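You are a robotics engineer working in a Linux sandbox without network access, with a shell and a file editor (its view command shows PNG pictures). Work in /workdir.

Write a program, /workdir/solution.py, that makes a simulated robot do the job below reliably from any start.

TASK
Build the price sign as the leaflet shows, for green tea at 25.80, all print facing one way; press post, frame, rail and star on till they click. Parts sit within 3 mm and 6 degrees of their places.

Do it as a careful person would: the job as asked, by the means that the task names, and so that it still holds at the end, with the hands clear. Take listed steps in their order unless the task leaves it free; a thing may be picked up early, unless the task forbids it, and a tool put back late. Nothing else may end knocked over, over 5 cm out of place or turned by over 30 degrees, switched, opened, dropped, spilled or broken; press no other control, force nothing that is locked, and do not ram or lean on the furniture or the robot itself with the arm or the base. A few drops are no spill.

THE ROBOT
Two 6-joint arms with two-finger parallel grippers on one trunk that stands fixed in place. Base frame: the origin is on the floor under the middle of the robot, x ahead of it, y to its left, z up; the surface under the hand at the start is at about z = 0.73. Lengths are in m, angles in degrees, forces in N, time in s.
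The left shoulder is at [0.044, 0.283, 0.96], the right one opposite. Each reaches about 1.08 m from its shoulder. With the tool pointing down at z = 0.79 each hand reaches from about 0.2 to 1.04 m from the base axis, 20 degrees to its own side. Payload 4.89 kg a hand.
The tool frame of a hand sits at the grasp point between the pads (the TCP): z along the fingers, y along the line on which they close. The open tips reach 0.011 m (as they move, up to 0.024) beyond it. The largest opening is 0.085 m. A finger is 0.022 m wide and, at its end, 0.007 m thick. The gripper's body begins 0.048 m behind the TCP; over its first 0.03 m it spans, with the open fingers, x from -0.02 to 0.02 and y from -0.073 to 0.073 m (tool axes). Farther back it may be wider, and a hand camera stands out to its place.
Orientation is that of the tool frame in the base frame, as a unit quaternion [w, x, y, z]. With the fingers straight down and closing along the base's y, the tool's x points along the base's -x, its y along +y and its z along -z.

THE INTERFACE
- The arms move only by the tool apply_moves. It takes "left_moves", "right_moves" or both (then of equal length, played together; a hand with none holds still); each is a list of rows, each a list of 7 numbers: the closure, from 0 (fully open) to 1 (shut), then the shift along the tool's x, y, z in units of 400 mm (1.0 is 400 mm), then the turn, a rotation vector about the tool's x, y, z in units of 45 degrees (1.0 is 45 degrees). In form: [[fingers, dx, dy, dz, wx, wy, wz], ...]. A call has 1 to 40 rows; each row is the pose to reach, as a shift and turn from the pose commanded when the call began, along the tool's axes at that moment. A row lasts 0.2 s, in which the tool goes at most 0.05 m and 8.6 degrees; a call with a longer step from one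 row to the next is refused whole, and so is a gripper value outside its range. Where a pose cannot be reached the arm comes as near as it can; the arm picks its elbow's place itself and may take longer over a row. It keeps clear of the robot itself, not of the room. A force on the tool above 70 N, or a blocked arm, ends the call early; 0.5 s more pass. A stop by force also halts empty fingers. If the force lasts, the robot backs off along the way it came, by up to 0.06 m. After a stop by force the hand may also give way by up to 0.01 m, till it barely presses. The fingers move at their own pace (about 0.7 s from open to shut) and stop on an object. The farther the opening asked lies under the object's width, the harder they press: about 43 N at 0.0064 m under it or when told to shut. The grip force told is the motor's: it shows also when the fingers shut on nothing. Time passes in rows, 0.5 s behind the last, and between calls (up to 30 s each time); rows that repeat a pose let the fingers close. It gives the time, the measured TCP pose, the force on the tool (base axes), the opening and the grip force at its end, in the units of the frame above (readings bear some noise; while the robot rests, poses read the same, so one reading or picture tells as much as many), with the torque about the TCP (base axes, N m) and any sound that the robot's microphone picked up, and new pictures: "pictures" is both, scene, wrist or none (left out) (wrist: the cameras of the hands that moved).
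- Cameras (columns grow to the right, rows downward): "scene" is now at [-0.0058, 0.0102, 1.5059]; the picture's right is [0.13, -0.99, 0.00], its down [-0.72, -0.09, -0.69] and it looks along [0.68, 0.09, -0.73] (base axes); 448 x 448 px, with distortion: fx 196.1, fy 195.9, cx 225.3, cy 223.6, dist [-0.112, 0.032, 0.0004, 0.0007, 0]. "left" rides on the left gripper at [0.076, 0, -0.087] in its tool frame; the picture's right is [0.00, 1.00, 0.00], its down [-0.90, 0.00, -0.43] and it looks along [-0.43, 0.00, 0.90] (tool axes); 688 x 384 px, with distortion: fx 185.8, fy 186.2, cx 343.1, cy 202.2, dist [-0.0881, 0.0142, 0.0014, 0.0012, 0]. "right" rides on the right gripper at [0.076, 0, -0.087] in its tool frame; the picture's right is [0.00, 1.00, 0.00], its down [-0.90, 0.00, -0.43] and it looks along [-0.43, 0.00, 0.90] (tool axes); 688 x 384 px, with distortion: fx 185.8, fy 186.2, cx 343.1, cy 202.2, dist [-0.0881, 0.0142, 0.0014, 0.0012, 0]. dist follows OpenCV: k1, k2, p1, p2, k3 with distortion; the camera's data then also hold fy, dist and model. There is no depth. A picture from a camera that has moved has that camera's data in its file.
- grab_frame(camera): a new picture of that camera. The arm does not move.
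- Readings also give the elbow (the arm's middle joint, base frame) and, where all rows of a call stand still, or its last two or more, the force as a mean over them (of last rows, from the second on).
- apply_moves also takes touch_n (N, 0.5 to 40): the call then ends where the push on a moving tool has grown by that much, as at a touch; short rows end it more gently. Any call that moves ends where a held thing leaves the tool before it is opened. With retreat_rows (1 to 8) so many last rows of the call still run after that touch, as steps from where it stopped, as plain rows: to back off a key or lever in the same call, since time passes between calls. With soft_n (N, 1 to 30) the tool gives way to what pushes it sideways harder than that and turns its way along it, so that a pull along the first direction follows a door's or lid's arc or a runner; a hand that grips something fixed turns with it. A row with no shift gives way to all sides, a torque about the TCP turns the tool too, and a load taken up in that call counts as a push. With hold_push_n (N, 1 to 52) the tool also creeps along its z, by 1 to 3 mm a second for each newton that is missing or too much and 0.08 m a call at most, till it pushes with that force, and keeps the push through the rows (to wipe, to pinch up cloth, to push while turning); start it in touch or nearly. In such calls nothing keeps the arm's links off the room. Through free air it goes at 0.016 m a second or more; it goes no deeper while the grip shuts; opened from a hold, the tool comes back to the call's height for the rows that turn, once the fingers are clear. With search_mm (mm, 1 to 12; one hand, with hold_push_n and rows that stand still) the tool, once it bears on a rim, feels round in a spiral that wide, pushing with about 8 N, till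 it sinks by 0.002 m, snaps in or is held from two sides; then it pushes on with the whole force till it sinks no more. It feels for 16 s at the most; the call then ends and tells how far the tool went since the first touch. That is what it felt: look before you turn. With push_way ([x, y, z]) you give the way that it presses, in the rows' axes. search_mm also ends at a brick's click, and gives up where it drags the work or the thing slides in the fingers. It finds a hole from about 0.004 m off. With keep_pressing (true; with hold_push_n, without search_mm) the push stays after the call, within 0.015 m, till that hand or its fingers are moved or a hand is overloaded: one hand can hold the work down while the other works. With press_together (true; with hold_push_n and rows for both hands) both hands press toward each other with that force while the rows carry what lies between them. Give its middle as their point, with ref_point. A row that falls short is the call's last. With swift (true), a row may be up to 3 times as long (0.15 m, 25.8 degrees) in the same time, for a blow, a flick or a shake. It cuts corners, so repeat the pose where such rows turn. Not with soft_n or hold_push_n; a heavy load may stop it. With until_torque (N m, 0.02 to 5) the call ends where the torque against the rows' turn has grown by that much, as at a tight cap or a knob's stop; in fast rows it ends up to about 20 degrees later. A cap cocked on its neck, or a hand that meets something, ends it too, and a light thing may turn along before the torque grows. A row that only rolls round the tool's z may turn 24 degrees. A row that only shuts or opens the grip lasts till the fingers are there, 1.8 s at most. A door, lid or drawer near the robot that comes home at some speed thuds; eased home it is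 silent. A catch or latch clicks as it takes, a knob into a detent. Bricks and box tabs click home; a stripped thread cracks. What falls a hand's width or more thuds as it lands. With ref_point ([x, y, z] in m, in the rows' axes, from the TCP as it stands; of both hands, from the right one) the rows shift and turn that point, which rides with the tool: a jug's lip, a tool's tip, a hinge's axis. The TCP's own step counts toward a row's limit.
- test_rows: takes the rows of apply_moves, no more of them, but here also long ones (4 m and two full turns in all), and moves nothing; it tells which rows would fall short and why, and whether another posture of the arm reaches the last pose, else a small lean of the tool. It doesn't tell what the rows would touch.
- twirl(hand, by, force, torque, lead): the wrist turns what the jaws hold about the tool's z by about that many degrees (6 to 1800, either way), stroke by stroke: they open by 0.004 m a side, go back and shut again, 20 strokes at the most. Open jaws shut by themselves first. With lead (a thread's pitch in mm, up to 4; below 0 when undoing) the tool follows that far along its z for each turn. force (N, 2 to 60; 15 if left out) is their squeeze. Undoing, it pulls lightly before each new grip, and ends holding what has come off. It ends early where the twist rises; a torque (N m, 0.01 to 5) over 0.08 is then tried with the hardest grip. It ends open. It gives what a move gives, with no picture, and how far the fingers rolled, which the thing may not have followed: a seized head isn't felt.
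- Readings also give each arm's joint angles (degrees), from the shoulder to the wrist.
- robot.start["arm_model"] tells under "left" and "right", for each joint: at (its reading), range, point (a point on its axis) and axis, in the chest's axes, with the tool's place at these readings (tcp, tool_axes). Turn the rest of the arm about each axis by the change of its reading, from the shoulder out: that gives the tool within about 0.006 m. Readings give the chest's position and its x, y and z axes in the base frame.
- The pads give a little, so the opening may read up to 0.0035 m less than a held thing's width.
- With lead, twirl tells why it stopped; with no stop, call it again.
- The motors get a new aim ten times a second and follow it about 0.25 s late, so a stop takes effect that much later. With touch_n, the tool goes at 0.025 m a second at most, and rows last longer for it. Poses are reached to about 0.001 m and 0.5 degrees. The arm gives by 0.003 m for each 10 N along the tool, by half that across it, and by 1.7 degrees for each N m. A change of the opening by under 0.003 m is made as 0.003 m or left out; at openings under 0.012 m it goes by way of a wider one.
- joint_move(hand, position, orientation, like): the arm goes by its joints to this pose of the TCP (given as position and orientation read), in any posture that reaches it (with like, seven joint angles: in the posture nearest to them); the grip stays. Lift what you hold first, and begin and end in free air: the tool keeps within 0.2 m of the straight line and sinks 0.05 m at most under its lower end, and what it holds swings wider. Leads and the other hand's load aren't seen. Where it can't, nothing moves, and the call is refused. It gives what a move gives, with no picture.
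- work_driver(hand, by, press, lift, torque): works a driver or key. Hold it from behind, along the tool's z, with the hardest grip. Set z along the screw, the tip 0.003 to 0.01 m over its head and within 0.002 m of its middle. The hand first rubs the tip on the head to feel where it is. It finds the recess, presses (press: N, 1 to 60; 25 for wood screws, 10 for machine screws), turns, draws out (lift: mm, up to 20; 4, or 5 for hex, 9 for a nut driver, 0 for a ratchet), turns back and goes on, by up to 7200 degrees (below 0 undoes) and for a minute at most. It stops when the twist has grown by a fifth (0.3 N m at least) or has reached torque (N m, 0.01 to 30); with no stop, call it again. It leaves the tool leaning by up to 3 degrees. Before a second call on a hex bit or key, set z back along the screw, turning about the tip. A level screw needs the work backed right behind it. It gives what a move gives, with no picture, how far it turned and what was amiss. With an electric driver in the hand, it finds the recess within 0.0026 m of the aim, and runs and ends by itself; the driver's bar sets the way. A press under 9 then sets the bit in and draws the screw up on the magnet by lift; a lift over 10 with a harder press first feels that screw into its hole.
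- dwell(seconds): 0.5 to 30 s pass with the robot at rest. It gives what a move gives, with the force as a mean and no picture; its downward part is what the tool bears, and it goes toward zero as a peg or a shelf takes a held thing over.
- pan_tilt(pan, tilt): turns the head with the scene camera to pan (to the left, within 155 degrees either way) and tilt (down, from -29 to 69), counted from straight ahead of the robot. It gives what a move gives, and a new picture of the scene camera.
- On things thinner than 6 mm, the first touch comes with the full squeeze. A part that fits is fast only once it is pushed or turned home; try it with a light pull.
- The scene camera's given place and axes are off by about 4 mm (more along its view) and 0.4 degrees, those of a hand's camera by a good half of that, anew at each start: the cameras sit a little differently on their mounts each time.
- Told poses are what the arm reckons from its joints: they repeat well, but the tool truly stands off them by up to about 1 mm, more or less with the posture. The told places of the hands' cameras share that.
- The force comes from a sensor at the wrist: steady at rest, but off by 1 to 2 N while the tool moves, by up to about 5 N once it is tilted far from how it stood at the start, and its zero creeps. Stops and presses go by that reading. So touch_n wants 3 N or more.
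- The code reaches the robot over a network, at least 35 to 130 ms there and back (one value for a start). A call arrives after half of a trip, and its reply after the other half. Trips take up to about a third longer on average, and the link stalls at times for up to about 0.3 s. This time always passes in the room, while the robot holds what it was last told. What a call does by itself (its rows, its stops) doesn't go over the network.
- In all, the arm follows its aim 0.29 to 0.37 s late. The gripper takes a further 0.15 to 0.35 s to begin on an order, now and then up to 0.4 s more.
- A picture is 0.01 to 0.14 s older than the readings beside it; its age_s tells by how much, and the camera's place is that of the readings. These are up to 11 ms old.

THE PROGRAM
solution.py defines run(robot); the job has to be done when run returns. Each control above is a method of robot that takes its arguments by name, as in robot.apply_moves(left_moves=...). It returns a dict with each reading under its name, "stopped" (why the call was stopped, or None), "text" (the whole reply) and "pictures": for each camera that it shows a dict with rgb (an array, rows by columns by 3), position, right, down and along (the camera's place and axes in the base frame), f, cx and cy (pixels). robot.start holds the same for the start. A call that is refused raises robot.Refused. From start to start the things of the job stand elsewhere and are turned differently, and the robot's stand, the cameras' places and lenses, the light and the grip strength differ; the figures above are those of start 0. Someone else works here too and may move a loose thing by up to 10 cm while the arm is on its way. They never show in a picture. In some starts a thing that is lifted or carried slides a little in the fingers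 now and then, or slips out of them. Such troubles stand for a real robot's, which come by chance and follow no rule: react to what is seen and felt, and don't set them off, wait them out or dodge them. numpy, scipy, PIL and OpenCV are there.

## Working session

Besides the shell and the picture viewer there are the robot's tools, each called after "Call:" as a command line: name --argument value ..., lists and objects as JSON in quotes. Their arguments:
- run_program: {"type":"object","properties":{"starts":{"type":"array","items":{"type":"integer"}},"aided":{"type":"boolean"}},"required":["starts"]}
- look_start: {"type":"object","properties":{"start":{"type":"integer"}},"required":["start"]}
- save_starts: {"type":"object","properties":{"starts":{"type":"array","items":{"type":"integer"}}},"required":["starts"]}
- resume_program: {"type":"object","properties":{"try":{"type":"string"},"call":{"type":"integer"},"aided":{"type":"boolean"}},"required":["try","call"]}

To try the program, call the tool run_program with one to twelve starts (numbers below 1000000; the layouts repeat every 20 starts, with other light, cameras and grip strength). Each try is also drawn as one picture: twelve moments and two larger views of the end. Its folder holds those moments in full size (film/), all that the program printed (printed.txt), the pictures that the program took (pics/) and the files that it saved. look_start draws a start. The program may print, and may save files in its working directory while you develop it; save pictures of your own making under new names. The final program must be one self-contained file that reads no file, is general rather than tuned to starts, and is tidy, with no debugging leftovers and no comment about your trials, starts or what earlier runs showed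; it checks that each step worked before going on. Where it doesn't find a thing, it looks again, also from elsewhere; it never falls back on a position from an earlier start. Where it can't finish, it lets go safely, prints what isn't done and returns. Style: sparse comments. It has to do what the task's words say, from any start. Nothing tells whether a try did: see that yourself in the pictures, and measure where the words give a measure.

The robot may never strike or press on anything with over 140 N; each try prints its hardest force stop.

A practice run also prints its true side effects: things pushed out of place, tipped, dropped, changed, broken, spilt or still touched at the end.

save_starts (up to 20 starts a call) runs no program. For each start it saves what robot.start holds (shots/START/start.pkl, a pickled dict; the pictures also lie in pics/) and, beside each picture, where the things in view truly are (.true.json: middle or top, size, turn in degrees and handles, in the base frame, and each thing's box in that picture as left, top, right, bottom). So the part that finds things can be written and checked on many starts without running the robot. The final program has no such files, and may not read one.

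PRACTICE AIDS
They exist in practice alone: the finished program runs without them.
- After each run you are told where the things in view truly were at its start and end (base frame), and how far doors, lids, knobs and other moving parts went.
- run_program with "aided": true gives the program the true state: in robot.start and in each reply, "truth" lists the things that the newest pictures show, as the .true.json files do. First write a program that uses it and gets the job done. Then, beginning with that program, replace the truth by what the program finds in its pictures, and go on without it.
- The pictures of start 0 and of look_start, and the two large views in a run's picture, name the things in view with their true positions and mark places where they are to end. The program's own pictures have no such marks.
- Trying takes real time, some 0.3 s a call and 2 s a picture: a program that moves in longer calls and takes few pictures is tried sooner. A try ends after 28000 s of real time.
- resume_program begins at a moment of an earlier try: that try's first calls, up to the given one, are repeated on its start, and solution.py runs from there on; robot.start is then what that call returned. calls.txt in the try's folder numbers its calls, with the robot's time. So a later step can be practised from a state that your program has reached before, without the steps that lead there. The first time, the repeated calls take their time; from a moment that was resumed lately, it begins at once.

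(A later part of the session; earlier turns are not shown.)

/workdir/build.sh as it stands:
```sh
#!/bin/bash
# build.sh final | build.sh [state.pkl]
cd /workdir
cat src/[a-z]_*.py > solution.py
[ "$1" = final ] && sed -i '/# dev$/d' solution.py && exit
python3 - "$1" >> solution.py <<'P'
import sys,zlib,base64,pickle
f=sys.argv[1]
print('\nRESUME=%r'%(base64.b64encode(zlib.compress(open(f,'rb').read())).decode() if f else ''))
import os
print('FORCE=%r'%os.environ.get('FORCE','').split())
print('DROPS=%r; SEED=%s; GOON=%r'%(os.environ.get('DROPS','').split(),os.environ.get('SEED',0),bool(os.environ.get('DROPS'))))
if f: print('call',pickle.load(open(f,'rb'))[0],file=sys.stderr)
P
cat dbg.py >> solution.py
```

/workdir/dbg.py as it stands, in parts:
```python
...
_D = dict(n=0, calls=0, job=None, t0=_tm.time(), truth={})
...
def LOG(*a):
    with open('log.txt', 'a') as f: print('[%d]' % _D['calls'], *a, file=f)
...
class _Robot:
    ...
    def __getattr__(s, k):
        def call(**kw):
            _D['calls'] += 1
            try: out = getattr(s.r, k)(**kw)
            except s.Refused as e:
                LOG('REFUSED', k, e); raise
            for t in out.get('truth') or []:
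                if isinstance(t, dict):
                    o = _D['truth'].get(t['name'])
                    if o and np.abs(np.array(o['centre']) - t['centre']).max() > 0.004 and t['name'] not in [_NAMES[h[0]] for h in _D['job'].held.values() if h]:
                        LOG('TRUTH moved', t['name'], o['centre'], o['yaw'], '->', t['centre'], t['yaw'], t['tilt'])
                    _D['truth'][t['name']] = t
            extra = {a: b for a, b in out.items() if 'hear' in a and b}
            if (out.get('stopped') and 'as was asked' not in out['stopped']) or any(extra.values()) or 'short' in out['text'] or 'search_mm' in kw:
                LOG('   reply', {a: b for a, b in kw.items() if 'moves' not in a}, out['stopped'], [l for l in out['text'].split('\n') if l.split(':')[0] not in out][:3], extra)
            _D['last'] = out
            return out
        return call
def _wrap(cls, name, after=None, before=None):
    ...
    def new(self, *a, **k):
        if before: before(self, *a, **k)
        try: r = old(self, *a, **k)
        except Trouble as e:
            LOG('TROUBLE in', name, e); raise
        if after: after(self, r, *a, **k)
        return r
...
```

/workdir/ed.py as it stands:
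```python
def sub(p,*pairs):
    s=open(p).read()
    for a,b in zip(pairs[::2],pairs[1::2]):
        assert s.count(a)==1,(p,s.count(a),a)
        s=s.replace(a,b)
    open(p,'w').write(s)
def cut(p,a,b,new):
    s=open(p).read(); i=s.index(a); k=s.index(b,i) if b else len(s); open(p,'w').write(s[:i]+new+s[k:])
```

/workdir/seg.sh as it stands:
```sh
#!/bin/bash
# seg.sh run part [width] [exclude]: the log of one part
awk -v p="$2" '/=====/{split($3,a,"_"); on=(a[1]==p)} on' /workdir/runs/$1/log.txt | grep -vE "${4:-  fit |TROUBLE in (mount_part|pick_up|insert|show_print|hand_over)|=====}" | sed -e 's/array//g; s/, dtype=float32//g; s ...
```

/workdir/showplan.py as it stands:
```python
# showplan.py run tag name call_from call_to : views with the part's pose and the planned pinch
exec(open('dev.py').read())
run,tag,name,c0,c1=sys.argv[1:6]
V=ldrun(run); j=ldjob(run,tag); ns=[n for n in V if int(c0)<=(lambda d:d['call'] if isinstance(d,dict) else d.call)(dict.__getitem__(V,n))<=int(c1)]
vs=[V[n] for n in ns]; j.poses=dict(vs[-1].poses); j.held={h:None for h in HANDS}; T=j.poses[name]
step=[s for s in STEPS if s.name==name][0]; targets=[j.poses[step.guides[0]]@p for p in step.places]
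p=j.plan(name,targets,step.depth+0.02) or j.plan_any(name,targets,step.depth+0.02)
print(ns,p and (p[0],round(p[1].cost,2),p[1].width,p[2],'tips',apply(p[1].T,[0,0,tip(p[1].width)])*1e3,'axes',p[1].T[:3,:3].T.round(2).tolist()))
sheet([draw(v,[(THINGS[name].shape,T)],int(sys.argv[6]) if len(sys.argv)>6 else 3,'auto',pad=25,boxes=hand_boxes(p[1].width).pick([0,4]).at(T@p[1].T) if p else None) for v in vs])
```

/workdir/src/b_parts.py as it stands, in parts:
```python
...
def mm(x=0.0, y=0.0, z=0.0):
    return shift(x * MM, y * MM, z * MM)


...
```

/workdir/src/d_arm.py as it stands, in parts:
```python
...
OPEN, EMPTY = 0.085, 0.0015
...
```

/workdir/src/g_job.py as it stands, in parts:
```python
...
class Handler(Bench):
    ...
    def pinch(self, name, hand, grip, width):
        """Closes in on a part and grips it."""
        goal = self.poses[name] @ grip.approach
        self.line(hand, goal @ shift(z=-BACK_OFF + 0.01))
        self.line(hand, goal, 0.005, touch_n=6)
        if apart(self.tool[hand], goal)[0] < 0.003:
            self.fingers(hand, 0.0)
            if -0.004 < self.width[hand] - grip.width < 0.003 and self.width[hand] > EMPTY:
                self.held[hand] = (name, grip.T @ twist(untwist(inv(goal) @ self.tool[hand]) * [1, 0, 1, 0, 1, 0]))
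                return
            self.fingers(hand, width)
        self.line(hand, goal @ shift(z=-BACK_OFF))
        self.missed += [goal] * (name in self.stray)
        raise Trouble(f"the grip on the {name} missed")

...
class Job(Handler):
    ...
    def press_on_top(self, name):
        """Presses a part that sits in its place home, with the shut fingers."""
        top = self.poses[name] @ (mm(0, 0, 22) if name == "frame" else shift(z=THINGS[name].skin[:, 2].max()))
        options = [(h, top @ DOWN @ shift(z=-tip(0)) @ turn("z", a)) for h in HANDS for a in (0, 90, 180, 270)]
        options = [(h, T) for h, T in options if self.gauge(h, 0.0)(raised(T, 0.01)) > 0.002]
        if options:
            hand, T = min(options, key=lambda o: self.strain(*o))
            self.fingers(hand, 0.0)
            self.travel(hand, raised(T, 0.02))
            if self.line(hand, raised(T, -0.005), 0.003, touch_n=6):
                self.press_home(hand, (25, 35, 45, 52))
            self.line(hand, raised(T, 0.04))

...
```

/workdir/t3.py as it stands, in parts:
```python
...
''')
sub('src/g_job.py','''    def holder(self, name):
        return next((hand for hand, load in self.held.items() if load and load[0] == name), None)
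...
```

```bash
cd /workdir; grep -vE "  fit |refit|took|TROUBLE in (mount_part|insert)|shows|calibrate" runs/017_start19/log.txt | sed -e 's/array//g; s/, dtype=float32//g' | awk '/===== post/{on=1} on' | cut -c1-210 | head -120
```

```text
[56] ===== post robot t 120.3 real 123
[65] FORCED shift
[69] TROUBLE in travel no clear way for the right hand
[75] search foot [0.31 1.29 1.28 0.81 0.41 0.8  0.84] [448.7  40.2 746.4] yaw -180.0 lean 0.8 truth [0.45, 0.04, 0.746] -180.0
[75] ===== post_1 robot t 155.8 real 163
[87] touch post off goal [ 0.27  0.37 18.64] force [0.5 0.8 0. ] width 19.9 True
[96] touch post off goal [ 0.27  0.59 17.56] force [ 0.4  1.  -0.3] width 19.9 True
[97]    reply {'hold_push_n': 10, 'push_way': [-0.7105891998360278, 0.007382744933361328, 0.7035683933731265], 'search_mm': 4} stopped in row 4 (left hand): it sank and bears again, or is held from two sides; t
[97] search post off goal [ 3.57  2.59 -0.14] force [-0.1  0.3  1.7] width 19.9 True
[97] pushed post off goal [ 3.57  2.59 -0.14] force [-0.1  0.3  1.7] width 19.9 True
[104]    reply {'hold_push_n': 25, 'push_way': [-0.0019578844848153966, 0.014005173694752012, 0.9999000058996521]} None [] {'heard': 'snap'}
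[105] pressed on top post True
[105] ===== frame robot t 192.9 real 214
[128] touch frame off goal [ 0.54  0.75 12.74] force [1.6 0.5 0.2] width 16.0 True
[137] touch frame off goal [ 0.92  0.33 12.75] force [ 1.  -0.1  0.9] width 16.0 True
[138]    reply {'hold_push_n': 10, 'push_way': [-1.5999680006399873e-05, -0.007999840003199936, 0.9999680006399871], 'search_mm': 4} stopped in row 4 (left hand): it sank and bears again, or is held from two si
[138] search frame off goal [2.62 0.93 1.85] force [-1.  -0.6 -0.7] width 16.0 True
[138] pushed frame off goal [2.62 0.93 1.85] force [-1.  -0.6 -0.7] width 16.0 True
[141] pressed on top frame False
[141] ===== . robot t 242.1 real 265
[165] touch . off goal [-0.16 -0.24  0.21] force [-0.4  0.   1.4] width 5.9 True
[168] ===== 2 robot t 285.4 real 313
[190] touch 2 off goal [ 0.11  0.08 22.23] force [-0.2  0.   6.2] width 5.9 True
[199] touch 2 off goal [ 0.42  0.83 23.25] force [-0.6  0.2  6.7] width 5.9 True
[200]    reply {'hold_push_n': 10, 'push_way': [0.0239800672689679, 0.004095328366147953, 0.9997040485360406], 'search_mm': 4} stopped in row 4 (right hand): it sank and bears again, or is held from two sides; 
[200] search 2 off goal [ 5.32  1.13 -2.05] force [-2.2  0.2  6.8] width 5.9 True
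[203] ===== 5 robot t 339.9 real 379
[213] FORCED shift
[217] TROUBLE in travel no clear way for the left hand
[219] TROUBLE in travel no clear way for the left hand
[219] TROUBLE in travel no clear way for the left hand
[219] search frame [0.33 1.06 0.34 0.41 0.29 0.32 0.31] [449.9  39.6 878. ] yaw 178.8 lean 0.4 truth [0.45, 0.039, 0.875] 179.0
[219] ===== 5_1 robot t 370.4 real 413
[232] touch 5 off goal [ 0.64  0.14 -0.93] force [-0.7  0.5  1.7] width 5.9 True
[235] ===== 8 robot t 390.3 real 436
[245] ===== 8_1 robot t 406.7 real 449
[245] ===== 8_2 robot t 406.7 real 449
[250] put away
[261] search 8 [0.36 1.21 1.5  1.5  1.5  1.49] [660.4 -19.7 761.3] yaw 0.1 lean 0.4 truth [0.661, -0.02, 0.76] 180.0
[261] found again 8 stray [660.4 -19.7 761.3] yaw -179.9 lean 0.4 truth [0.661, -0.02, 0.76] 180.0
[261] ===== 8_3 robot t 445.0 real 487
[265] print 8 False [([0., 0.]), ([0., 0.]), ([ 0.  , -0.36]), ([ 0.  , -0.29])]
[274] met left 1 tool [ 0.67 -0.01  1.01] z [-0.22 -0.19 -0.96]
[277] print 8 False [([0., 0.]), ([0., 0.]), ([-0.25,  0.  ]), ([-0.35,  0.  ])]
[280] met left 1 tool [ 0.66 -0.01  1.01] z [-0.15 -0.42 -0.9 ]
[283] print 8 True [([0.48, 0.  ]), ([0.2, 0. ]), ([0., 0.]), ([0., 0.])]
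[295] touch 8 off goal [ 0.46  0.21 -0.5 ] force [ 0.7 -0.4  1.5] width 5.9 True
[298] ===== 0 robot t 515.4 real 566
[325] touch 0 off goal [ 0.34  0.38 -0.36] force [-0.5 -0.4  1.5] width 5.9 True
[328] ===== yuan robot t 558.9 real 612
[350] touch yuan off goal [ 0.93 -0.4  -0.57] force [-0.8  0.5  2. ] width 5.9 True
[353] ===== card robot t 594.5 real 656
[376] touch card off goal [-0.38 -0.63 56.79] force [ 0.3 -0.1  2.3] width 3.9 True
[385] touch card off goal [-0.05 -0.56 57.48] force [ 0.3 -0.1  1.8] width 3.9 True
[386]    reply {'hold_push_n': 10, 'push_way': [-4.799649625577334e-05, -0.005999562031971667, 0.999982001313904], 'search_mm': 4} stopped in row 4 (left hand): it sank and bears again, or is held from two side
[386] search card off goal [2.95 1.74 0.28] force [-0.7  0.6  1.7] width 3.9 True
[389] ===== rail robot t 648.4 real 734
[411] touch rail off goal [-0.02 -0.5   7.53] force [-0.4  0.2  0.9] width 23.2 True
[420] touch rail off goal [-0.37 -0.99  5.34] force [-1.1 -1.4  0.7] width 23.2 True
[421]    reply {'hold_push_n': 10, 'push_way': [0.013999090059146157, -5.599636023658464e-05, 0.9999020063695861], 'search_mm': 4} None [] {}
[421] search rail off goal [-0.97 -2.39  1.44] force [-3.6 -1.  10.5] width 23.2 False
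[421] pushed rail off goal [-0.97 -2.39  1.44] force [-3.6 -1.  10.5] width 23.2 False
[428]    reply {'hold_push_n': 25, 'push_way': [-0.0020159576648890376, -0.003991916169760436, 0.9999900002099955]} None [] {'heard': 'snap'}
[429] pressed on top rail True
[429] ===== star robot t 715.1 real 841
[440]    reply {} stopped in row 8 (right hand): the held thing left the tool; the commanded pose is now the measured one [] {'heard': 'thud'}
[441] TROUBLE in travel the star has left the right hand
[451] search star rack [1.18 1.43 0.58 0.57 0.6  0.41 0.35] [ 684.  -230.2  741.4] yaw -86.5 lean 0.2 truth [0.684, -0.23, 0.742] -86.0
[451] search star [0.27 0.27 0.53 0.46 0.44 0.4  0.43 0.31 1.2  1.2  0.96 0.95 0.9  1.04] [ 615.7 -223.7  756.5] yaw -83.1 lean 49.4 truth [0.617, -0.224, 0.756] -83.0
[451] found again star stray [ 615.7 -223.7  756.5] yaw -83.1 lean 49.4 truth [0.617, -0.224, 0.756] -83.0
[451] ===== star robot t 756.0 real 889
[455] print star False [([0., 0.]), ([-0.21, -0.15])]
[462] TROUBLE in pinch the grip on the star missed
[462] TROUBLE in pick_up the grip on the star missed
[470] search star rack [1.07 1.27 0.59 0.56 0.57 0.36 0.53] [ 683.2 -230.   742.4] yaw -86.4 lean 0.2 truth [0.684, -0.23, 0.742] -86.0
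[470] search star [0.9  0.93 0.39 0.43 0.39 0.29 0.33 0.3  1.1  1.15 1.13 1.15 1.13 1.01] [ 609.5 -221.7  763.8] yaw 105.9 lean 49.2 truth [0.617, -0.223, 0.756] -84.0
[470] found again star stray [ 609.5 -221.7  763.8] yaw 105.9 lean 49.2 truth [0.617, -0.223, 0.756] -84.0
[470] ===== star_1 robot t 811.4 real 953
[476] print star False [([0., 0.]), ([-0.23,  0.  ])]
[483] TROUBLE in pinch the grip on the star missed
[483] TROUBLE in pick_up the grip on the star missed
[491] search star rack [1.16 1.44 0.61 0.5  0.55 0.52 0.35] [ 683.5 -230.3  742.4] yaw -86.5 lean 0.1 truth [0.684, -0.23, 0.742] -86.0
[491] search star [0.9  0.9  0.74 0.56 0.54 0.49 0.49 0.34 1.16 1.18 0.91 1.13 0.81 0.82] [ 617.  -225.6  756.7] yaw -81.3 lean 52.2 truth [0.619, -0.225, 0.755] -81.0
[491] found again star stray [ 617.  -225.6  756.7] yaw -81.3 lean 52.2 truth [0.619, -0.225, 0.755] -81.0
[491] ===== star_2 robot t 874.9 real 1023
[495] print star False [([0., 0.]), ([-0.18, -0.2 ])]
[505] met left 5 tool [0.68 0.01 0.88] z [-0.06 -0.81 -0.59]
[508] print star True [([0.62, 0.  ]), ([ 0.  , -0.08])]
[511] met left 1 tool [0.66 0.01 0.99] z [ 0.23 -0.25 -0.94]
[522] handed over to right {'left': 0.0319, 'right': 0.0059}
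[536] touch star off goal [ 0.15  1.05 10.18] force [-0.2  0.6  1.1] width 5.9 True
[545] touch star off goal [-0.44 -0.09 12.94] force [ 0.  -1.   1.5] width 5.9 True
[546]    reply {'hold_push_n': 10, 'push_way': [0.236274492160709, -0.004447030547340682, 0.9716761745939388], 'search_mm': 4} stopped in row 4 (right hand): it sank and bears again, or is held from two sides; 
[546] search star off goal [2.76 2.91 1.24] force [-0.8 -0.3  2.2] width 5.9 True
[546] pushed star off goal [2.76 2.91 1.24] force [-0.8 -0.3  2.2] width 5.9 True
[555] final 2 [([0.58, 0.94]), ([0.58, 0.93])]
[555] final 5 [([0.8 , 0.94]), ([0.79, 0.94])]
[555] final . [0.64, 0.62]
[555] final 8 [([0.89, 0.94]), ([0.88, 0.96])]
[555] final 0 [([0.86, 0.94]), ([0.87, 0.96])]
[555] final yuan [0.25, 0.27]
[555] final card [0.41, 0.4]
[555] final star [0.59, 0.55]
[556] ===== end robot t 998.5 real 1167
```

```bash
cd /workdir && grep -E "^\[546\]    reply" runs/017_start19/log.txt | cut -c150-700; grep -E "^\[(45[2-9]|46[0-2]|47[1-9]|48[0-3]|49[2-9]|50[0-2])\]" runs/017_start19/log.txt | grep -v "  fit" | cut -c1-150; echo; grep -E "pressed|TROUBLE in (travel|pinch|close|meas)|final|left the" runs/017_start9/log.txt | sed -e 's/array//g; s/, dtype=float32//g' | cut -c1-120; OMP_NUM_THREADS=1 python3 showplan.py 017_start19 star star 452 459 4
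```

```text
t hand): it sank and bears again, or is held from two sides; the commanded pose is now the measured one [] {'heard': 'snap'}
[455] refit star 0.57 [ 615.5 -223.3  757.7] yaw -83.0 lean 49.4 truth [0.617, -0.224, 0.756] -83.0
[455] print star False [array([0., 0.]), array([-0.21, -0.15], dtype=float32)]
[457] refit star 0.53 [ 615.7 -223.6  757.3] yaw -83.1 lean 49.6 truth [0.617, -0.224, 0.756] -83.0
[462] TROUBLE in pinch the grip on the star missed
[462] TROUBLE in pick_up the grip on the star missed
[462] TROUBLE in mount_part the grip on the star missed
[476] refit star 0.44 [ 613.1 -224.8  759.7] yaw 103.1 lean 49.7 truth [0.617, -0.223, 0.756] -84.0
[476] print star False [array([0., 0.]), array([-0.23,  0.  ])]
[478] refit star 0.39 [ 613.4 -225.5  759.5] yaw -77.5 lean 49.5 truth [0.617, -0.223, 0.756] -84.0
[483] TROUBLE in pinch the grip on the star missed
[483] TROUBLE in pick_up the grip on the star missed
[483] TROUBLE in mount_part the grip on the star missed
[495] refit star 0.68 [ 617.  -225.5  757.4] yaw -81.2 lean 51.8 truth [0.619, -0.225, 0.755] -81.0
[495] print star False [array([0., 0.]), array([-0.18, -0.2 ], dtype=float32)]
[500] refit star 0.61 [ 617.4 -225.4  756. ] yaw -81.3 lean 52.2 truth [0.619, -0.225, 0.755] -81.0

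[86] TROUBLE in travel no clear way for the left hand
[86] TROUBLE in travel no clear way for the left hand
[201] pressed on top frame False
[279] TROUBLE in travel no clear way for the left hand
[281] TROUBLE in travel no clear way for the left hand
[281] TROUBLE in travel no clear way for the left hand
[343]    reply {} stopped in row 10 (right hand): the held thing left the tool; the commanded pose is now the measured o
[344] TROUBLE in travel the 8 has left the right hand
[344] TROUBLE in meet the 8 has left the right hand
[344] TROUBLE in meet the 8 has left the right hand
[344] TROUBLE in show_print the 8 has left the right hand
[344] TROUBLE in mount_part the 8 has left the right hand
[663] pressed on top rail True
[704] final 2 [([0.56, 0.95]), ([0.58, 0.93])]
[704] final 5 [([0.79, 0.94]), ([0.79, 0.94])]
[704] final . [0.53, 0.64]
[704] final 8 [([0.89, 0.95]), ([0.88, 0.95])]
[704] final 0 [([0.87, 0.96]), ([0.85, 0.95])]
[704] final yuan [0.27, 0.28]
[704] final card [0.38, 0.31]
[704] final star [0.63, 0.58]
[126, 127, 128] ('right', np.float64(1.81), np.float64(0.077), 0.085, 'tips', array([ 0. , -2.2, 34.5]), 'axes', [[0.0, 0.0, 1.0], [-1.0, 0.0, 0.0], [0.0, -1.0, 0.0]])
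```

View /workdir/v/a.png

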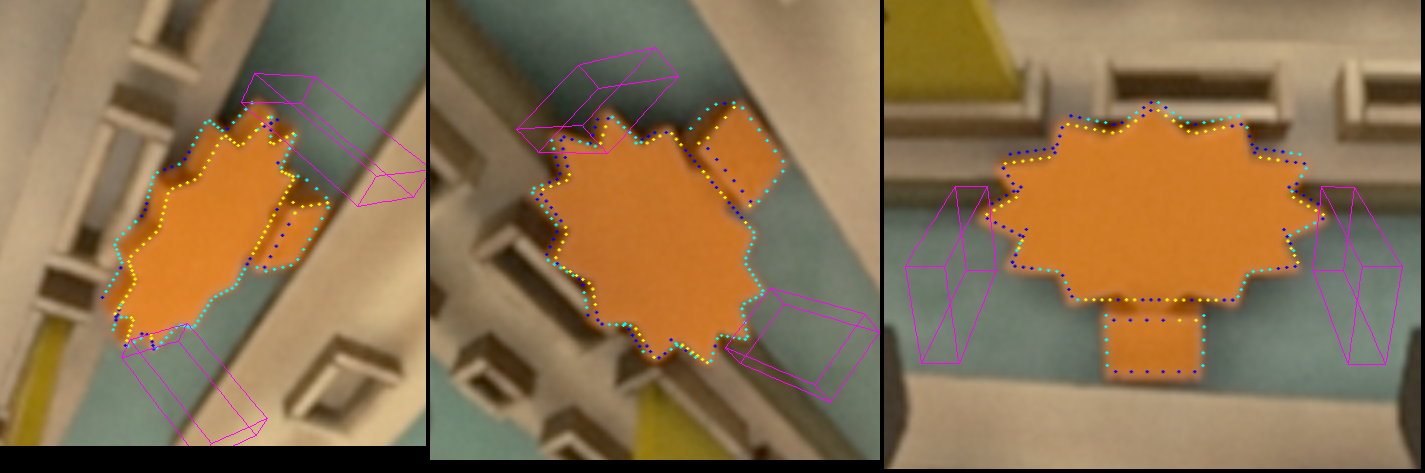

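```bash
cd /workdir && sed -n '458,462p' runs/017_start19/calls.txt; cat > solution.py <<'E'
def run(robot):
    s = robot.start
    print({k: s[k] for k in s if 'width' in k or 'force' in k or k == 'stopped'})
    robot.grab_frame(camera='right')
E
```

```text
458 785.9 s apply_moves
459 788.1 s apply_moves
460 790.1 s apply_moves
461 791.6 s apply_moves
462 792.7 s apply_moves
```

Call:
resume_program --try "017_start19" --call 460

```text
start 19: the program ran to its end; ended at 790 s after 1 calls; force stops 0; side effects: sign star is still touched; picture: runs/018_start19/film.png
truly, at the start (base frame, m): sign foot middle [0.593, 0.039, 0.746], turned -150.0 degrees; figure eight tile middle [0.522, -0.146, 0.768], turned -84.0 degrees; point tile middle [0.533, -0.253, 0.768], turned -84.0 degrees; figure two tile middle [0.538, -0.307, 0.768], turned -84.0 degrees; figure zero tile middle [0.58, -0.161, 0.79], turned -84.0 degrees; white currency tile middle [0.585, -0.219, 0.79], turned -84.0 degrees; figure five tile middle [0.597, -0.334, 0.79], turned -84.0 degrees; green tea card middle [0.596, 0.329, 0.766], turned -86.0 degrees; sign post middle [0.465, -0.109, 0.74], turned -10.0 degrees; sign frame middle [0.773, 0.298, 0.803], turned 5.0 degrees; top rail middle [0.468, 0.305, 0.743], turned -78.0 degrees; orange star middle [0.686, -0.265, 0.772], turned -86.0 degrees; figure nine tile middle [0.591, -0.276, 0.79], turned -84.0 degrees; figure six tile middle [0.543, -0.36, 0.768], turned -84.0 degrees; peach tea card middle [0.546, 0.325, 0.766], turned -86.0 degrees; post rack middle [0.684, -0.23, 0.742], turned -86.0 degrees
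truly, at the end (base frame, m): sign foot middle [0.45, 0.04, 0.746], turned -180.0 degrees; figure eight tile middle [0.439, 0.056, 0.857], turned 180.0 degrees; point tile middle [0.47, 0.056, 0.857], turned 180.0 degrees; figure two tile middle [0.544, 0.055, 0.857], turned 180.0 degrees; figure zero tile middle [0.397, 0.056, 0.857], turned 180.0 degrees; white currency tile middle [0.355, 0.056, 0.857], turned 180.0 degrees; figure five tile middle [0.501, 0.056, 0.857], turned 180.0 degrees; green tea card middle [0.451, 0.026, 0.919], turned 180.0 degrees; sign post middle [0.45, 0.04, 0.779], turned 0.0 degrees; sign frame middle [0.45, 0.04, 0.875], turned 180.0 degrees; top rail middle [0.45, 0.026, 0.954], turned 0.0 degrees; orange star middle [0.617, -0.223, 0.756], turned -84.0 degrees; tile rack middle [0.559, -0.25, 0.752], turned -84.0 degrees; figure nine tile middle [0.59, -0.276, 0.79], turned -84.0 degrees; post rack middle [0.684, -0.23, 0.742], turned -86.0 degrees; figure three tile middle [0.525, -0.2, 0.768], turned -84.0 degrees
{'stopped': None, 'left_contact_force': [-0.1, 0.1, 1.4], 'left_mean force': [-0.13, 0.06, 1.48], 'left_width': 0.0851, 'left_finger_force': 0.0, 'right_contact_force': [-0.7, -2.1, 1.2], 'right_mean force': [-0.65, -1.86, 1.3], 'right_width': 0.072, 'right_finger_force': 47.7}
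```

```bash
cd /workdir && python3 - <<'E'
from ed import *
sub('src/g_job.py',
'''            if -0.004 < self.width[hand] - grip.width < 0.003 and self.width[hand] > EMPTY:''',
'''            if -0.004 - 0.06 * grip.width < self.width[hand] - grip.width < 0.003 and self.width[hand] > EMPTY:''',
'''(mm(0, 0, 22) if name == "frame"''','''(mm(0, 14, 87) if name == "frame"''')
sub('dbg.py',"_D['last'] = out\n","_D['last'] = out; _D['ws'] = _D.get('ws', [])[-3:] + [(out.get('left_width'), out.get('right_width'))]\n",
"            LOG('TROUBLE in', name, e); raise","            LOG('TROUBLE in', name, e, *([_D['ws'][:3]] if name == 'pinch' else [])); raise")
E
FORCE='nopress:frame' DROPS='post? frame 2? 5? . 8? 0? yuan? card? rail? star' SEED=1 ./build.sh; cat > sm.sh <<'E'
#!/bin/bash
# sm.sh runprefix : one-line-per-event summary of the recoveries
for d in /workdir/runs/$1*; do echo "## $(basename $d)"; grep -E "DELIBERATE|left the tool|GAVE|TROUBLE in (mount_part|set_foot|sort_tiles|find_again|find_sign|put_away|pinch)|handed|put away|pressed on|Traceback|Error|REFUSED|^\[[0-9]+\] search [^ ]+ off" $d/log.txt | grep -v "has left the" | sed -E 's/DELIBERATE DROP ([^ ]+).*/DROP \1/; s/ +reply.*left the tool.*/ SLIP/; s/TROUBLE in [a-z_]+ //; s/handed over to.*/ho/; s/ off goal.*//' | cut -c1-110 | tr '\n' ';' | cut -c1-${2:-1500}; echo; done
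E
chmod +x sm.sh
```

```text
(no output)
```

Call:
run_program --starts '[22,23,26,30,35,38]' --aided true

```text
start 22: the program ran to its end; ended at 1818 s after 979 calls; force stops 0; side effects: none; picture: runs/019_start22/film.png
truly, at the start (base frame, m): sign foot middle [0.625, -0.013, 0.746], turned -145.0 degrees; figure eight tile middle [0.645, -0.192, 0.768], turned -92.0 degrees; point tile middle [0.642, -0.3, 0.768], turned -92.0 degrees; figure two tile middle [0.64, -0.354, 0.768], turned -92.0 degrees; figure zero tile middle [0.7, -0.215, 0.79], turned -92.0 degrees; white currency tile middle [0.699, -0.273, 0.79], turned -92.0 degrees; figure five tile middle [0.695, -0.389, 0.79], turned -92.0 degrees; green tea card middle [0.68, 0.278, 0.766], turned -86.0 degrees; sign post middle [0.825, 0.003, 0.74], turned -96.0 degrees; sign frame middle [0.8, 0.284, 0.813], turned -87.0 degrees; top rail middle [0.566, 0.285, 0.743], turned -95.0 degrees; orange star middle [0.811, -0.319, 0.772], turned -73.0 degrees; figure nine tile middle [0.697, -0.331, 0.79], turned -92.0 degrees; figure three tile middle [0.643, -0.246, 0.768], turned -92.0 degrees; figure six tile middle [0.639, -0.408, 0.768], turned -92.0 degrees; peach tea card middle [0.63, 0.274, 0.766], turned -86.0 degrees
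truly, at the end (base frame, m): sign foot middle [0.444, -0.001, 0.746], turned -180.0 degrees; figure eight tile middle [0.433, 0.016, 0.856], turned -180.0 degrees; point tile middle [0.464, 0.015, 0.856], turned -180.0 degrees; figure two tile middle [0.538, 0.017, 0.856], turned -180.0 degrees; figure zero tile middle [0.39, 0.015, 0.856], turned -180.0 degrees; white currency tile middle [0.349, 0.015, 0.856], turned -180.0 degrees; figure five tile middle [0.495, 0.016, 0.856], turned -180.0 degrees; green tea card middle [0.444, -0.015, 0.918], turned -180.0 degrees; sign post middle [0.444, -0.001, 0.779], turned 90.0 degrees; sign frame middle [0.444, -0.001, 0.874], turned -180.0 degrees; top rail middle [0.448, -0.01, 0.949], turned 0.0 degrees; orange star middle [0.695, -0.001, 0.762], turned 0.0 degrees; figure six tile middle [0.637, -0.408, 0.768], turned -91.0 degrees; peach tea card middle [0.63, 0.274, 0.766], turned -86.0 degrees; figure nine tile middle [0.694, -0.331, 0.79], turned -91.0 degrees; figure three tile middle [0.64, -0.246, 0.768], turned -91.0 degrees
gave up star the star does not go in
Stopped: the star does not go in. Not fitted: star.
In doubt: no click was heard from the rail.

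start 23: the program ran to its end; ended at 1838 s after 949 calls; force stops 0; side effects: none; picture: runs/019_start23/film.png
truly, at the start (base frame, m): sign foot middle [0.664, 0.111, 0.746], turned -96.0 degrees; figure eight tile middle [0.606, -0.046, 0.768], turned -79.0 degrees; point tile middle [0.627, -0.152, 0.768], turned -79.0 degrees; figure two tile middle [0.637, -0.205, 0.768], turned -79.0 degrees; figure zero tile middle [0.665, -0.055, 0.79], turned -79.0 degrees; white currency tile middle [0.676, -0.112, 0.79], turned -79.0 degrees; figure five tile middle [0.699, -0.226, 0.79], turned -79.0 degrees; green tea card middle [0.714, 0.398, 0.766], turned -82.0 degrees; sign post middle [0.849, 0.133, 0.74], turned 76.0 degrees; sign frame middle [0.812, 0.321, 0.813], turned -91.0 degrees; top rail middle [0.577, 0.392, 0.743], turned -84.0 degrees; orange star middle [0.827, -0.169, 0.772], turned -90.0 degrees; figure nine tile middle [0.687, -0.169, 0.79], turned -79.0 degrees; figure six tile middle [0.648, -0.258, 0.768], turned -79.0 degrees; figure three tile middle [0.616, -0.099, 0.768], turned -79.0 degrees; tile rack middle [0.654, -0.146, 0.752], turned -79.0 degrees
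truly, at the end (base frame, m): sign foot middle [0.421, 0.119, 0.746], turned -180.0 degrees; figure eight tile middle [0.409, 0.135, 0.856], turned -179.0 degrees; point tile middle [0.441, 0.135, 0.856], turned -179.0 degrees; figure two tile middle [0.514, 0.136, 0.856], turned -179.0 degrees; figure zero tile middle [0.367, 0.135, 0.856], turned -179.0 degrees; white currency tile middle [0.325, 0.134, 0.856], turned -179.0 degrees; figure five tile middle [0.471, 0.136, 0.856], turned -179.0 degrees; green tea card middle [0.421, 0.105, 0.918], turned -179.0 degrees; sign post middle [0.421, 0.119, 0.779], turned 0.0 degrees; sign frame middle [0.421, 0.119, 0.874], turned -179.0 degrees; top rail middle [0.421, 0.105, 0.953], turned -179.0 degrees; orange star middle [0.421, 0.105, 0.987], turned -180.0 degrees; peach tea card middle [0.661, 0.391, 0.766], turned -83.0 degrees; figure six tile middle [0.64, -0.261, 0.768], turned -83.0 degrees; card rack middle [0.687, 0.395, 0.742], turned -83.0 degrees

start 26: the program ran to its end; ended at 1525 s after 705 calls; force stops 0; side effects: none; picture: runs/019_start26/film.png
truly, at the start (base frame, m): sign foot middle [0.661, 0.144, 0.746], turned 106.0 degrees; figure eight tile middle [0.611, -0.08, 0.768], turned -97.0 degrees; point tile middle [0.598, -0.188, 0.768], turned -97.0 degrees; figure two tile middle [0.591, -0.241, 0.768], turned -97.0 degrees; figure zero tile middle [0.664, -0.108, 0.79], turned -97.0 degrees; white currency tile middle [0.657, -0.166, 0.79], turned -97.0 degrees; figure five tile middle [0.643, -0.281, 0.79], turned -97.0 degrees; green tea card middle [0.645, 0.389, 0.766], turned -86.0 degrees; sign post middle [0.592, 0.0, 0.74], turned -171.0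 degrees; sign frame middle [0.742, 0.416, 0.813], turned -96.0 degrees; top rail middle [0.514, 0.314, 0.743], turned 89.0 degrees; orange star middle [0.759, -0.192, 0.772], turned -95.0 degrees; figure three tile middle [0.604, -0.134, 0.768], turned -97.0 degrees; figure nine tile middle [0.65, -0.223, 0.79], turned -97.0 degrees; tile rack middle [0.625, -0.191, 0.752], turned -97.0 degrees; figure six tile middle [0.585, -0.295, 0.768], turned -97.0 degrees
truly, at the end (base frame, m): sign foot middle [0.38, 0.02, 0.746], turned -180.0 degrees; figure eight tile middle [0.369, 0.038, 0.856], turned -180.0 degrees; point tile middle [0.4, 0.038, 0.856], turned -180.0 degrees; figure two tile middle [0.473, 0.039, 0.856], turned -180.0 degrees; figure zero tile middle [0.326, 0.038, 0.856], turned -180.0 degrees; white currency tile middle [0.285, 0.038, 0.856], turned -180.0 degrees; figure five tile middle [0.43, 0.038, 0.856], turned -180.0 degrees; green tea card middle [0.379, 0.026, 0.853], turned -180.0 degrees; sign post middle [0.38, 0.02, 0.779], turned 0.0 degrees; sign frame middle [0.38, 0.02, 0.874], turned -180.0 degrees; top rail middle [0.38, 0.006, 0.953], turned 0.0 degrees; orange star middle [0.38, 0.006, 0.987], turned -179.0 degrees; peach tea card middle [0.595, 0.386, 0.766], turned -86.0 degrees; figure six tile middle [0.585, -0.295, 0.768], turned -97.0 degrees; card rack middle [0.62, 0.388, 0.742], turned -86.0 degrees; cup holder middle [0.545, -0.595, 0.745], turned -90.0 degrees
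gave up card the card is not where it was
In doubt: the print of the card was not seen on the sign's front.

start 30: the program ran to its end; ended at 1105 s after 584 calls; force stops 0; side effects: none; picture: runs/019_start30/film.png
truly, at the start (base frame, m): sign foot middle [0.662, 0.047, 0.746], turned -68.0 degrees; figure eight tile middle [0.562, -0.135, 0.768], turned -94.0 degrees; point tile middle [0.554, -0.243, 0.768], turned -94.0 degrees; figure two tile middle [0.55, -0.297, 0.768], turned -94.0 degrees; figure zero tile middle [0.616, -0.16, 0.79], turned -94.0 degrees; white currency tile middle [0.612, -0.218, 0.79], turned -94.0 degrees; figure five tile middle [0.603, -0.334, 0.79], turned -94.0 degrees; green tea card middle [0.641, 0.342, 0.766], turned -96.0 degrees; sign post middle [0.712, -0.382, 0.74], turned 161.0 degrees; sign frame middle [0.743, 0.323, 0.813], turned -88.0 degrees; top rail middle [0.519, 0.298, 0.743], turned -94.0 degrees; orange star middle [0.742, -0.278, 0.772], turned -77.0 degrees; figure nine tile middle [0.608, -0.276, 0.79], turned -94.0 degrees; figure three tile middle [0.558, -0.189, 0.768], turned -94.0 degrees; figure six tile middle [0.546, -0.351, 0.768], turned -94.0 degrees; tile rack middle [0.582, -0.245, 0.752], turned -94.0 degrees
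truly, at the end (base frame, m): sign foot middle [0.45, 0.029, 0.746], turned 180.0 degrees; figure eight tile middle [0.438, 0.045, 0.856], turned 180.0 degrees; point tile middle [0.47, 0.045, 0.856], turned 180.0 degrees; figure two tile middle [0.544, 0.045, 0.856], turned 179.0 degrees; figure zero tile middle [0.396, 0.045, 0.856], turned 180.0 degrees; white currency tile middle [0.354, 0.045, 0.856], turned -180.0 degrees; figure five tile middle [0.501, 0.045, 0.856], turned 180.0 degrees; green tea card middle [0.45, 0.015, 0.918], turned 180.0 degrees; sign post middle [0.45, 0.029, 0.779], turned 180.0 degrees; sign frame middle [0.45, 0.029, 0.874], turned 180.0 degrees; top rail middle [0.45, 0.015, 0.953], turned 180.0 degrees; orange star middle [0.45, 0.015, 0.987], turned 180.0 degrees; figure six tile middle [0.546, -0.351, 0.768], turned -95.0 degrees; peach tea card middle [0.592, 0.346, 0.766], turned -96.0 degrees; figure nine tile middle [0.608, -0.276, 0.79], turned -94.0 degrees; figure three tile middle [0.559, -0.189, 0.768], turned -94.0 degrees

start 35: the program ran to its end; ended at 1808 s after 939 calls; force stops 0; side effects: tile zero on the floor; picture: runs/019_start35/film.png
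truly, at the start (base frame, m): sign foot middle [0.738, 0.117, 0.746], turned -119.0 degrees; figure eight tile middle [0.69, -0.072, 0.768], turned -85.0 degrees; point tile middle [0.7, -0.179, 0.768], turned -85.0 degrees; figure two tile middle [0.705, -0.233, 0.768], turned -85.0 degrees; figure zero tile middle [0.747, -0.088, 0.79], turned -85.0 degrees; white currency tile middle [0.753, -0.145, 0.79], turned -85.0 degrees; figure five tile middle [0.764, -0.261, 0.79], turned -85.0 degrees; green tea card middle [0.758, 0.365, 0.766], turned -84.0 degrees; sign post middle [0.672, 0.205, 0.74], turned -169.0 degrees; sign frame middle [0.927, 0.429, 0.803], turned -163.0 degrees; top rail middle [0.618, 0.392, 0.743], turned -82.0 degrees; orange star middle [0.857, -0.162, 0.772], turned -87.0 degrees; figure three tile middle [0.695, -0.126, 0.768], turned -85.0 degrees; figure nine tile middle [0.758, -0.203, 0.79], turned -85.0 degrees; figure six tile middle [0.71, -0.287, 0.768], turned -85.0 degrees; tile rack middle [0.728, -0.177, 0.752], turned -85.0 degrees
truly, at the end (base frame, m): sign foot middle [0.461, 0.022, 0.746], turned -180.0 degrees; figure eight tile middle [0.45, 0.038, 0.856], turned -179.0 degrees; point tile middle [0.481, 0.038, 0.856], turned -178.0 degrees; figure two tile middle [0.555, 0.039, 0.856], turned -180.0 degrees; white currency tile middle [0.366, 0.038, 0.856], turned -180.0 degrees; figure five tile middle [0.512, 0.038, 0.856], turned -180.0 degrees; green tea card middle [0.461, 0.008, 0.918], turned -180.0 degrees; sign post middle [0.461, 0.022, 0.779], turned 0.0 degrees; sign frame middle [0.461, 0.022, 0.874], turned -180.0 degrees; top rail middle [0.461, 0.008, 0.953], turned -180.0 degrees; orange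 star middle [0.461, 0.008, 0.987], turned -179.0 degrees; peach tea card middle [0.708, 0.36, 0.766], turned -84.0 degrees; figure six tile middle [0.702, -0.287, 0.768], turned -86.0 degrees
gave up 0 the 0 is lost

start 38: the program ran to its end; ended at 1522 s after 770 calls; force stops 0; side effects: none; picture: runs/019_start38/film.png
truly, at the start (base frame, m): sign foot middle [0.711, 0.01, 0.746], turned 58.0 degrees; figure eight tile middle [0.612, -0.167, 0.768], turned -89.0 degrees; point tile middle [0.614, -0.275, 0.768], turned -89.0 degrees; figure two tile middle [0.615, -0.329, 0.768], turned -89.0 degrees; figure zero tile middle [0.668, -0.186, 0.79], turned -89.0 degrees; white currency tile middle [0.669, -0.244, 0.79], turned -89.0 degrees; figure five tile middle [0.672, -0.36, 0.79], turned -89.0 degrees; green tea card middle [0.7, 0.31, 0.766], turned -84.0 degrees; sign post middle [0.76, -0.234, 0.75], turned -171.0 degrees; sign frame middle [0.793, 0.263, 0.813], turned -93.0 degrees; top rail middle [0.578, 0.22, 0.743], turned -94.0 degrees; orange star middle [0.792, -0.254, 0.772], turned -95.0 degrees; figure six tile middle [0.617, -0.383, 0.768], turned -89.0 degrees; figure nine tile middle [0.671, -0.302, 0.79], turned -89.0 degrees; tile rack middle [0.642, -0.274, 0.752], turned -89.0 degrees; figure three tile middle [0.613, -0.221, 0.768], turned -89.0 degrees
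truly, at the end (base frame, m): sign foot middle [0.421, -0.039, 0.746], turned -180.0 degrees; figure eight tile middle [0.41, -0.023, 0.856], turned -179.0 degrees; point tile middle [0.441, -0.022, 0.856], turned -180.0 degrees; figure two tile middle [0.514, -0.022, 0.856], turned -180.0 degrees; figure zero tile middle [0.367, -0.023, 0.856], turned -179.0 degrees; white currency tile middle [0.326, -0.023, 0.856], turned -180.0 degrees; figure five tile middle [0.472, -0.022, 0.856], turned -180.0 degrees; green tea card middle [0.42, -0.053, 0.918], turned -180.0 degrees; sign post middle [0.421, -0.039, 0.779], turned -1.0 degrees; sign frame middle [0.421, -0.039, 0.874], turned -180.0 degrees; top rail middle [0.421, -0.053, 0.953], turned 0.0 degrees; orange star middle [0.421, -0.053, 0.987], turned -180.0 degrees; figure six tile middle [0.616, -0.383, 0.768], turned -89.0 degrees; figure nine tile middle [0.67, -0.302, 0.79], turned -89.0 degrees; peach tea card middle [0.645, 0.307, 0.766], turned -87.0 degrees; figure three tile middle [0.612, -0.221, 0.768], turned -89.0 degrees
```

```bash
cd /workdir; ./sm.sh 019 1300; ./seg.sh 019_start22 rail 190 | grep -v "search" | tail -22
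```

```text
## 019_start22
[90] pressed on top post True;[102] DROP frame;[151] pressed on top frame True;[162] DROP .;[190] the . is not where it was;[215] the . is not where it was;[330] DROP 8;[374] ho;[403] DROP 0;[448] ho;[509] DROP card;[550] ho;[577] DROP rail;[621] ho;[648] search rail;[660] pressed on top rail False;[671] DROP star;[717] ho;[750] the star does not go in;[781] the star does not go in;[812] the star does not go in;[818] put away;[874] the star does not go in;[905] the star does not go in;[936] the star does not go in;[971] the star does not go in;[971] GAVE UP star the star does not go in;[977] put away;

## 019_start23
[51] the foot is not where it was;[107] the post is not where it was;[131] DROP post;[183] DROP frame;[226] ho;[250] pressed on top frame True;[262] SLIP;[307] ho;[320] ho;[357] DROP 2;[384] SLIP;[409] SLIP;[453] ho;[641] search yuan;[655] DROP card;[690] SLIP;[708] no way to take the card;[728] SLIP;[730] the grip on the card missed [(0.0851, 0.076), (0.0851, 0.0), (0.0851, 0.076)];[730] the grip on the card missed;[756] the grip on the card missed [(0.0851, 0.0764), (0.0851, 0.0), (0.0851, 0.0764)];[756] the grip on the card missed;[780] the grip on the card missed [(0.0851, 0.0764), (0.0851, 0.0), (0.0851, 0.076)];[780] the grip on the card missed;[822] ho;[877] DROP star;[926] ho;

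## 019_start26
[94] DROP frame;[134] ho;[158] pressed on top frame True;[170] DROP .;[215] ho;[221] the . does not show in the hand;[225] the . does not show in the hand;[229] the . does not show in the hand;[234] put away;[282] ho;[296] ho;[457] DROP card;[491] the card is not where it was;[517] the card is not where it was;[535] the card is not where it was;[561] the card is not where it was;[579] the card is not where it was;[603] the card is not where it was;[624] the card is not where it was;[624] GAVE UP card the card is not where it was;[662] DROP star;

## 019_start30
[93] DROP frame;[134] ho;[157] pressed on top frame True;[169] DROP .;[226] DROP 2;[274] DROP 5;[319] ho;[420] SLIP;[443] DROP card;[519] DROP star;[559] ho;

## 019_start35
[79] ho;[107] DROP frame;[146] ho;[170] pressed on top frame True;[182] DROP .;[266] DROP 5;[296] SLIP;[339] ho;[392] DROP 0;[423] the 0 is not where it was;[455] the 0 is lost;[455] the 0 is lost;[486] the 0 is lost;[486] the 0 is lost;[517] the 0 is lost;[517] the 0 is lost;[548] the 0 is lost;[548] the 0 is lost;[579] the 0 is lost;[579] the 0 is lost;[610] the 0 is lost;[610] the 0 is lost;[610] GAVE UP 0 the 0 is lost;[620] SLIP;[681] ho;[695] ho;[788] SLIP;[810] DROP rail;[862] search rail;[879] DROP star;[917] ho;

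## 019_start38
[79] ho;[92] ho;[121] DROP frame;[162] ho;[187] pressed on top frame True;[198] DROP .;[223] the grip on the . missed [(0.0852, 0.0804), (0.0852, 0.0), (0.0852, 0.08)];[223] the grip on the . missed;[257] ho;[270] ho;[324] DROP 5;[369] ho;[382] ho;[411] DROP 8;[458] ho;[511] DROP yuan;[571] ho;[627] search yuan;[685] the star is not where it was;[708] DROP star;[748] ho;

[568] refit rail 0.74 [565.5 285.8 743.6] yaw -95.3 lean 0.0 truth [0.566, 0.285, 0.743] -95.0
[571] refit rail 0.77 [565.3 285.7 743.6] yaw -95.4 lean 0.0 truth [0.566, 0.285, 0.743] -95.0
[574] took rail left cost 0.67 open 43 width 24.1 [-0.2 -0.8  1. ]
[577] DELIBERATE DROP rail [0.47 0.04 0.98]
[578] TRUTH moved top rail [0.466, 0.04, 0.989] -164.0 -> [0.429, 0.039, 0.753] 178.0 90
[578]    reply {} None [] {'heard': 'thud'}
[580] TROUBLE in travel the rail has left the left hand
[593] found again rail stray [429.   50.5 752.5] yaw -2.0 lean 90.0 truth [0.429, 0.039, 0.753] 178.0
[598] refit rail 0.71 [428.5  51.1 753.3] yaw -1.4 lean 91.0 truth [0.429, 0.039, 0.753] 178.0
[602] refit rail 0.65 [429.1  50.6 752.5] yaw -2.0 lean 90.7 truth [0.429, 0.039, 0.753] 178.0
[605] took rail left cost 3.15 open 36 width 15.0 [-0.5  1.2  0.9]
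[609] met left 1 tool [ 0.58 -0.02  1.09] z [ 0.73 -0.43 -0.54]
[612] refit rail 0.73 [ 715.7   -3.4 1074.7] yaw -166.2 lean 37.5 truth [0.713, 0.004, 1.066] 14.0
[614] refit rail 0.78 [ 714.8   -3.9 1075.4] yaw -166.1 lean 34.9 truth [0.713, 0.004, 1.066] 14.0
[617] took rail right cost 0.00 open 43 width 24.1 [-0.8 -0.1  1.2]
[621] handed over to right {'left': 0.0241, 'right': 0.0241}
[634] touch rail off goal [ 0.11 -1.17 13.38] force [-0.4  1.3 -0.2] width 23.1 True
[647] touch rail off goal [ 1.25  0.57 13.94] force [-0.4  1.2  1.4] width 22.8 True
[653] pushed rail off goal [ 2.95  3.77 -0.66] force [-5.1 -3.  45.4] width 22.8 False
[656] shows rail True [444.7 -13.3 952. ] yaw -179.5 lean 0.5 truth [0.448, -0.01, 0.949] 0.0
[660] pressed on top rail False
```

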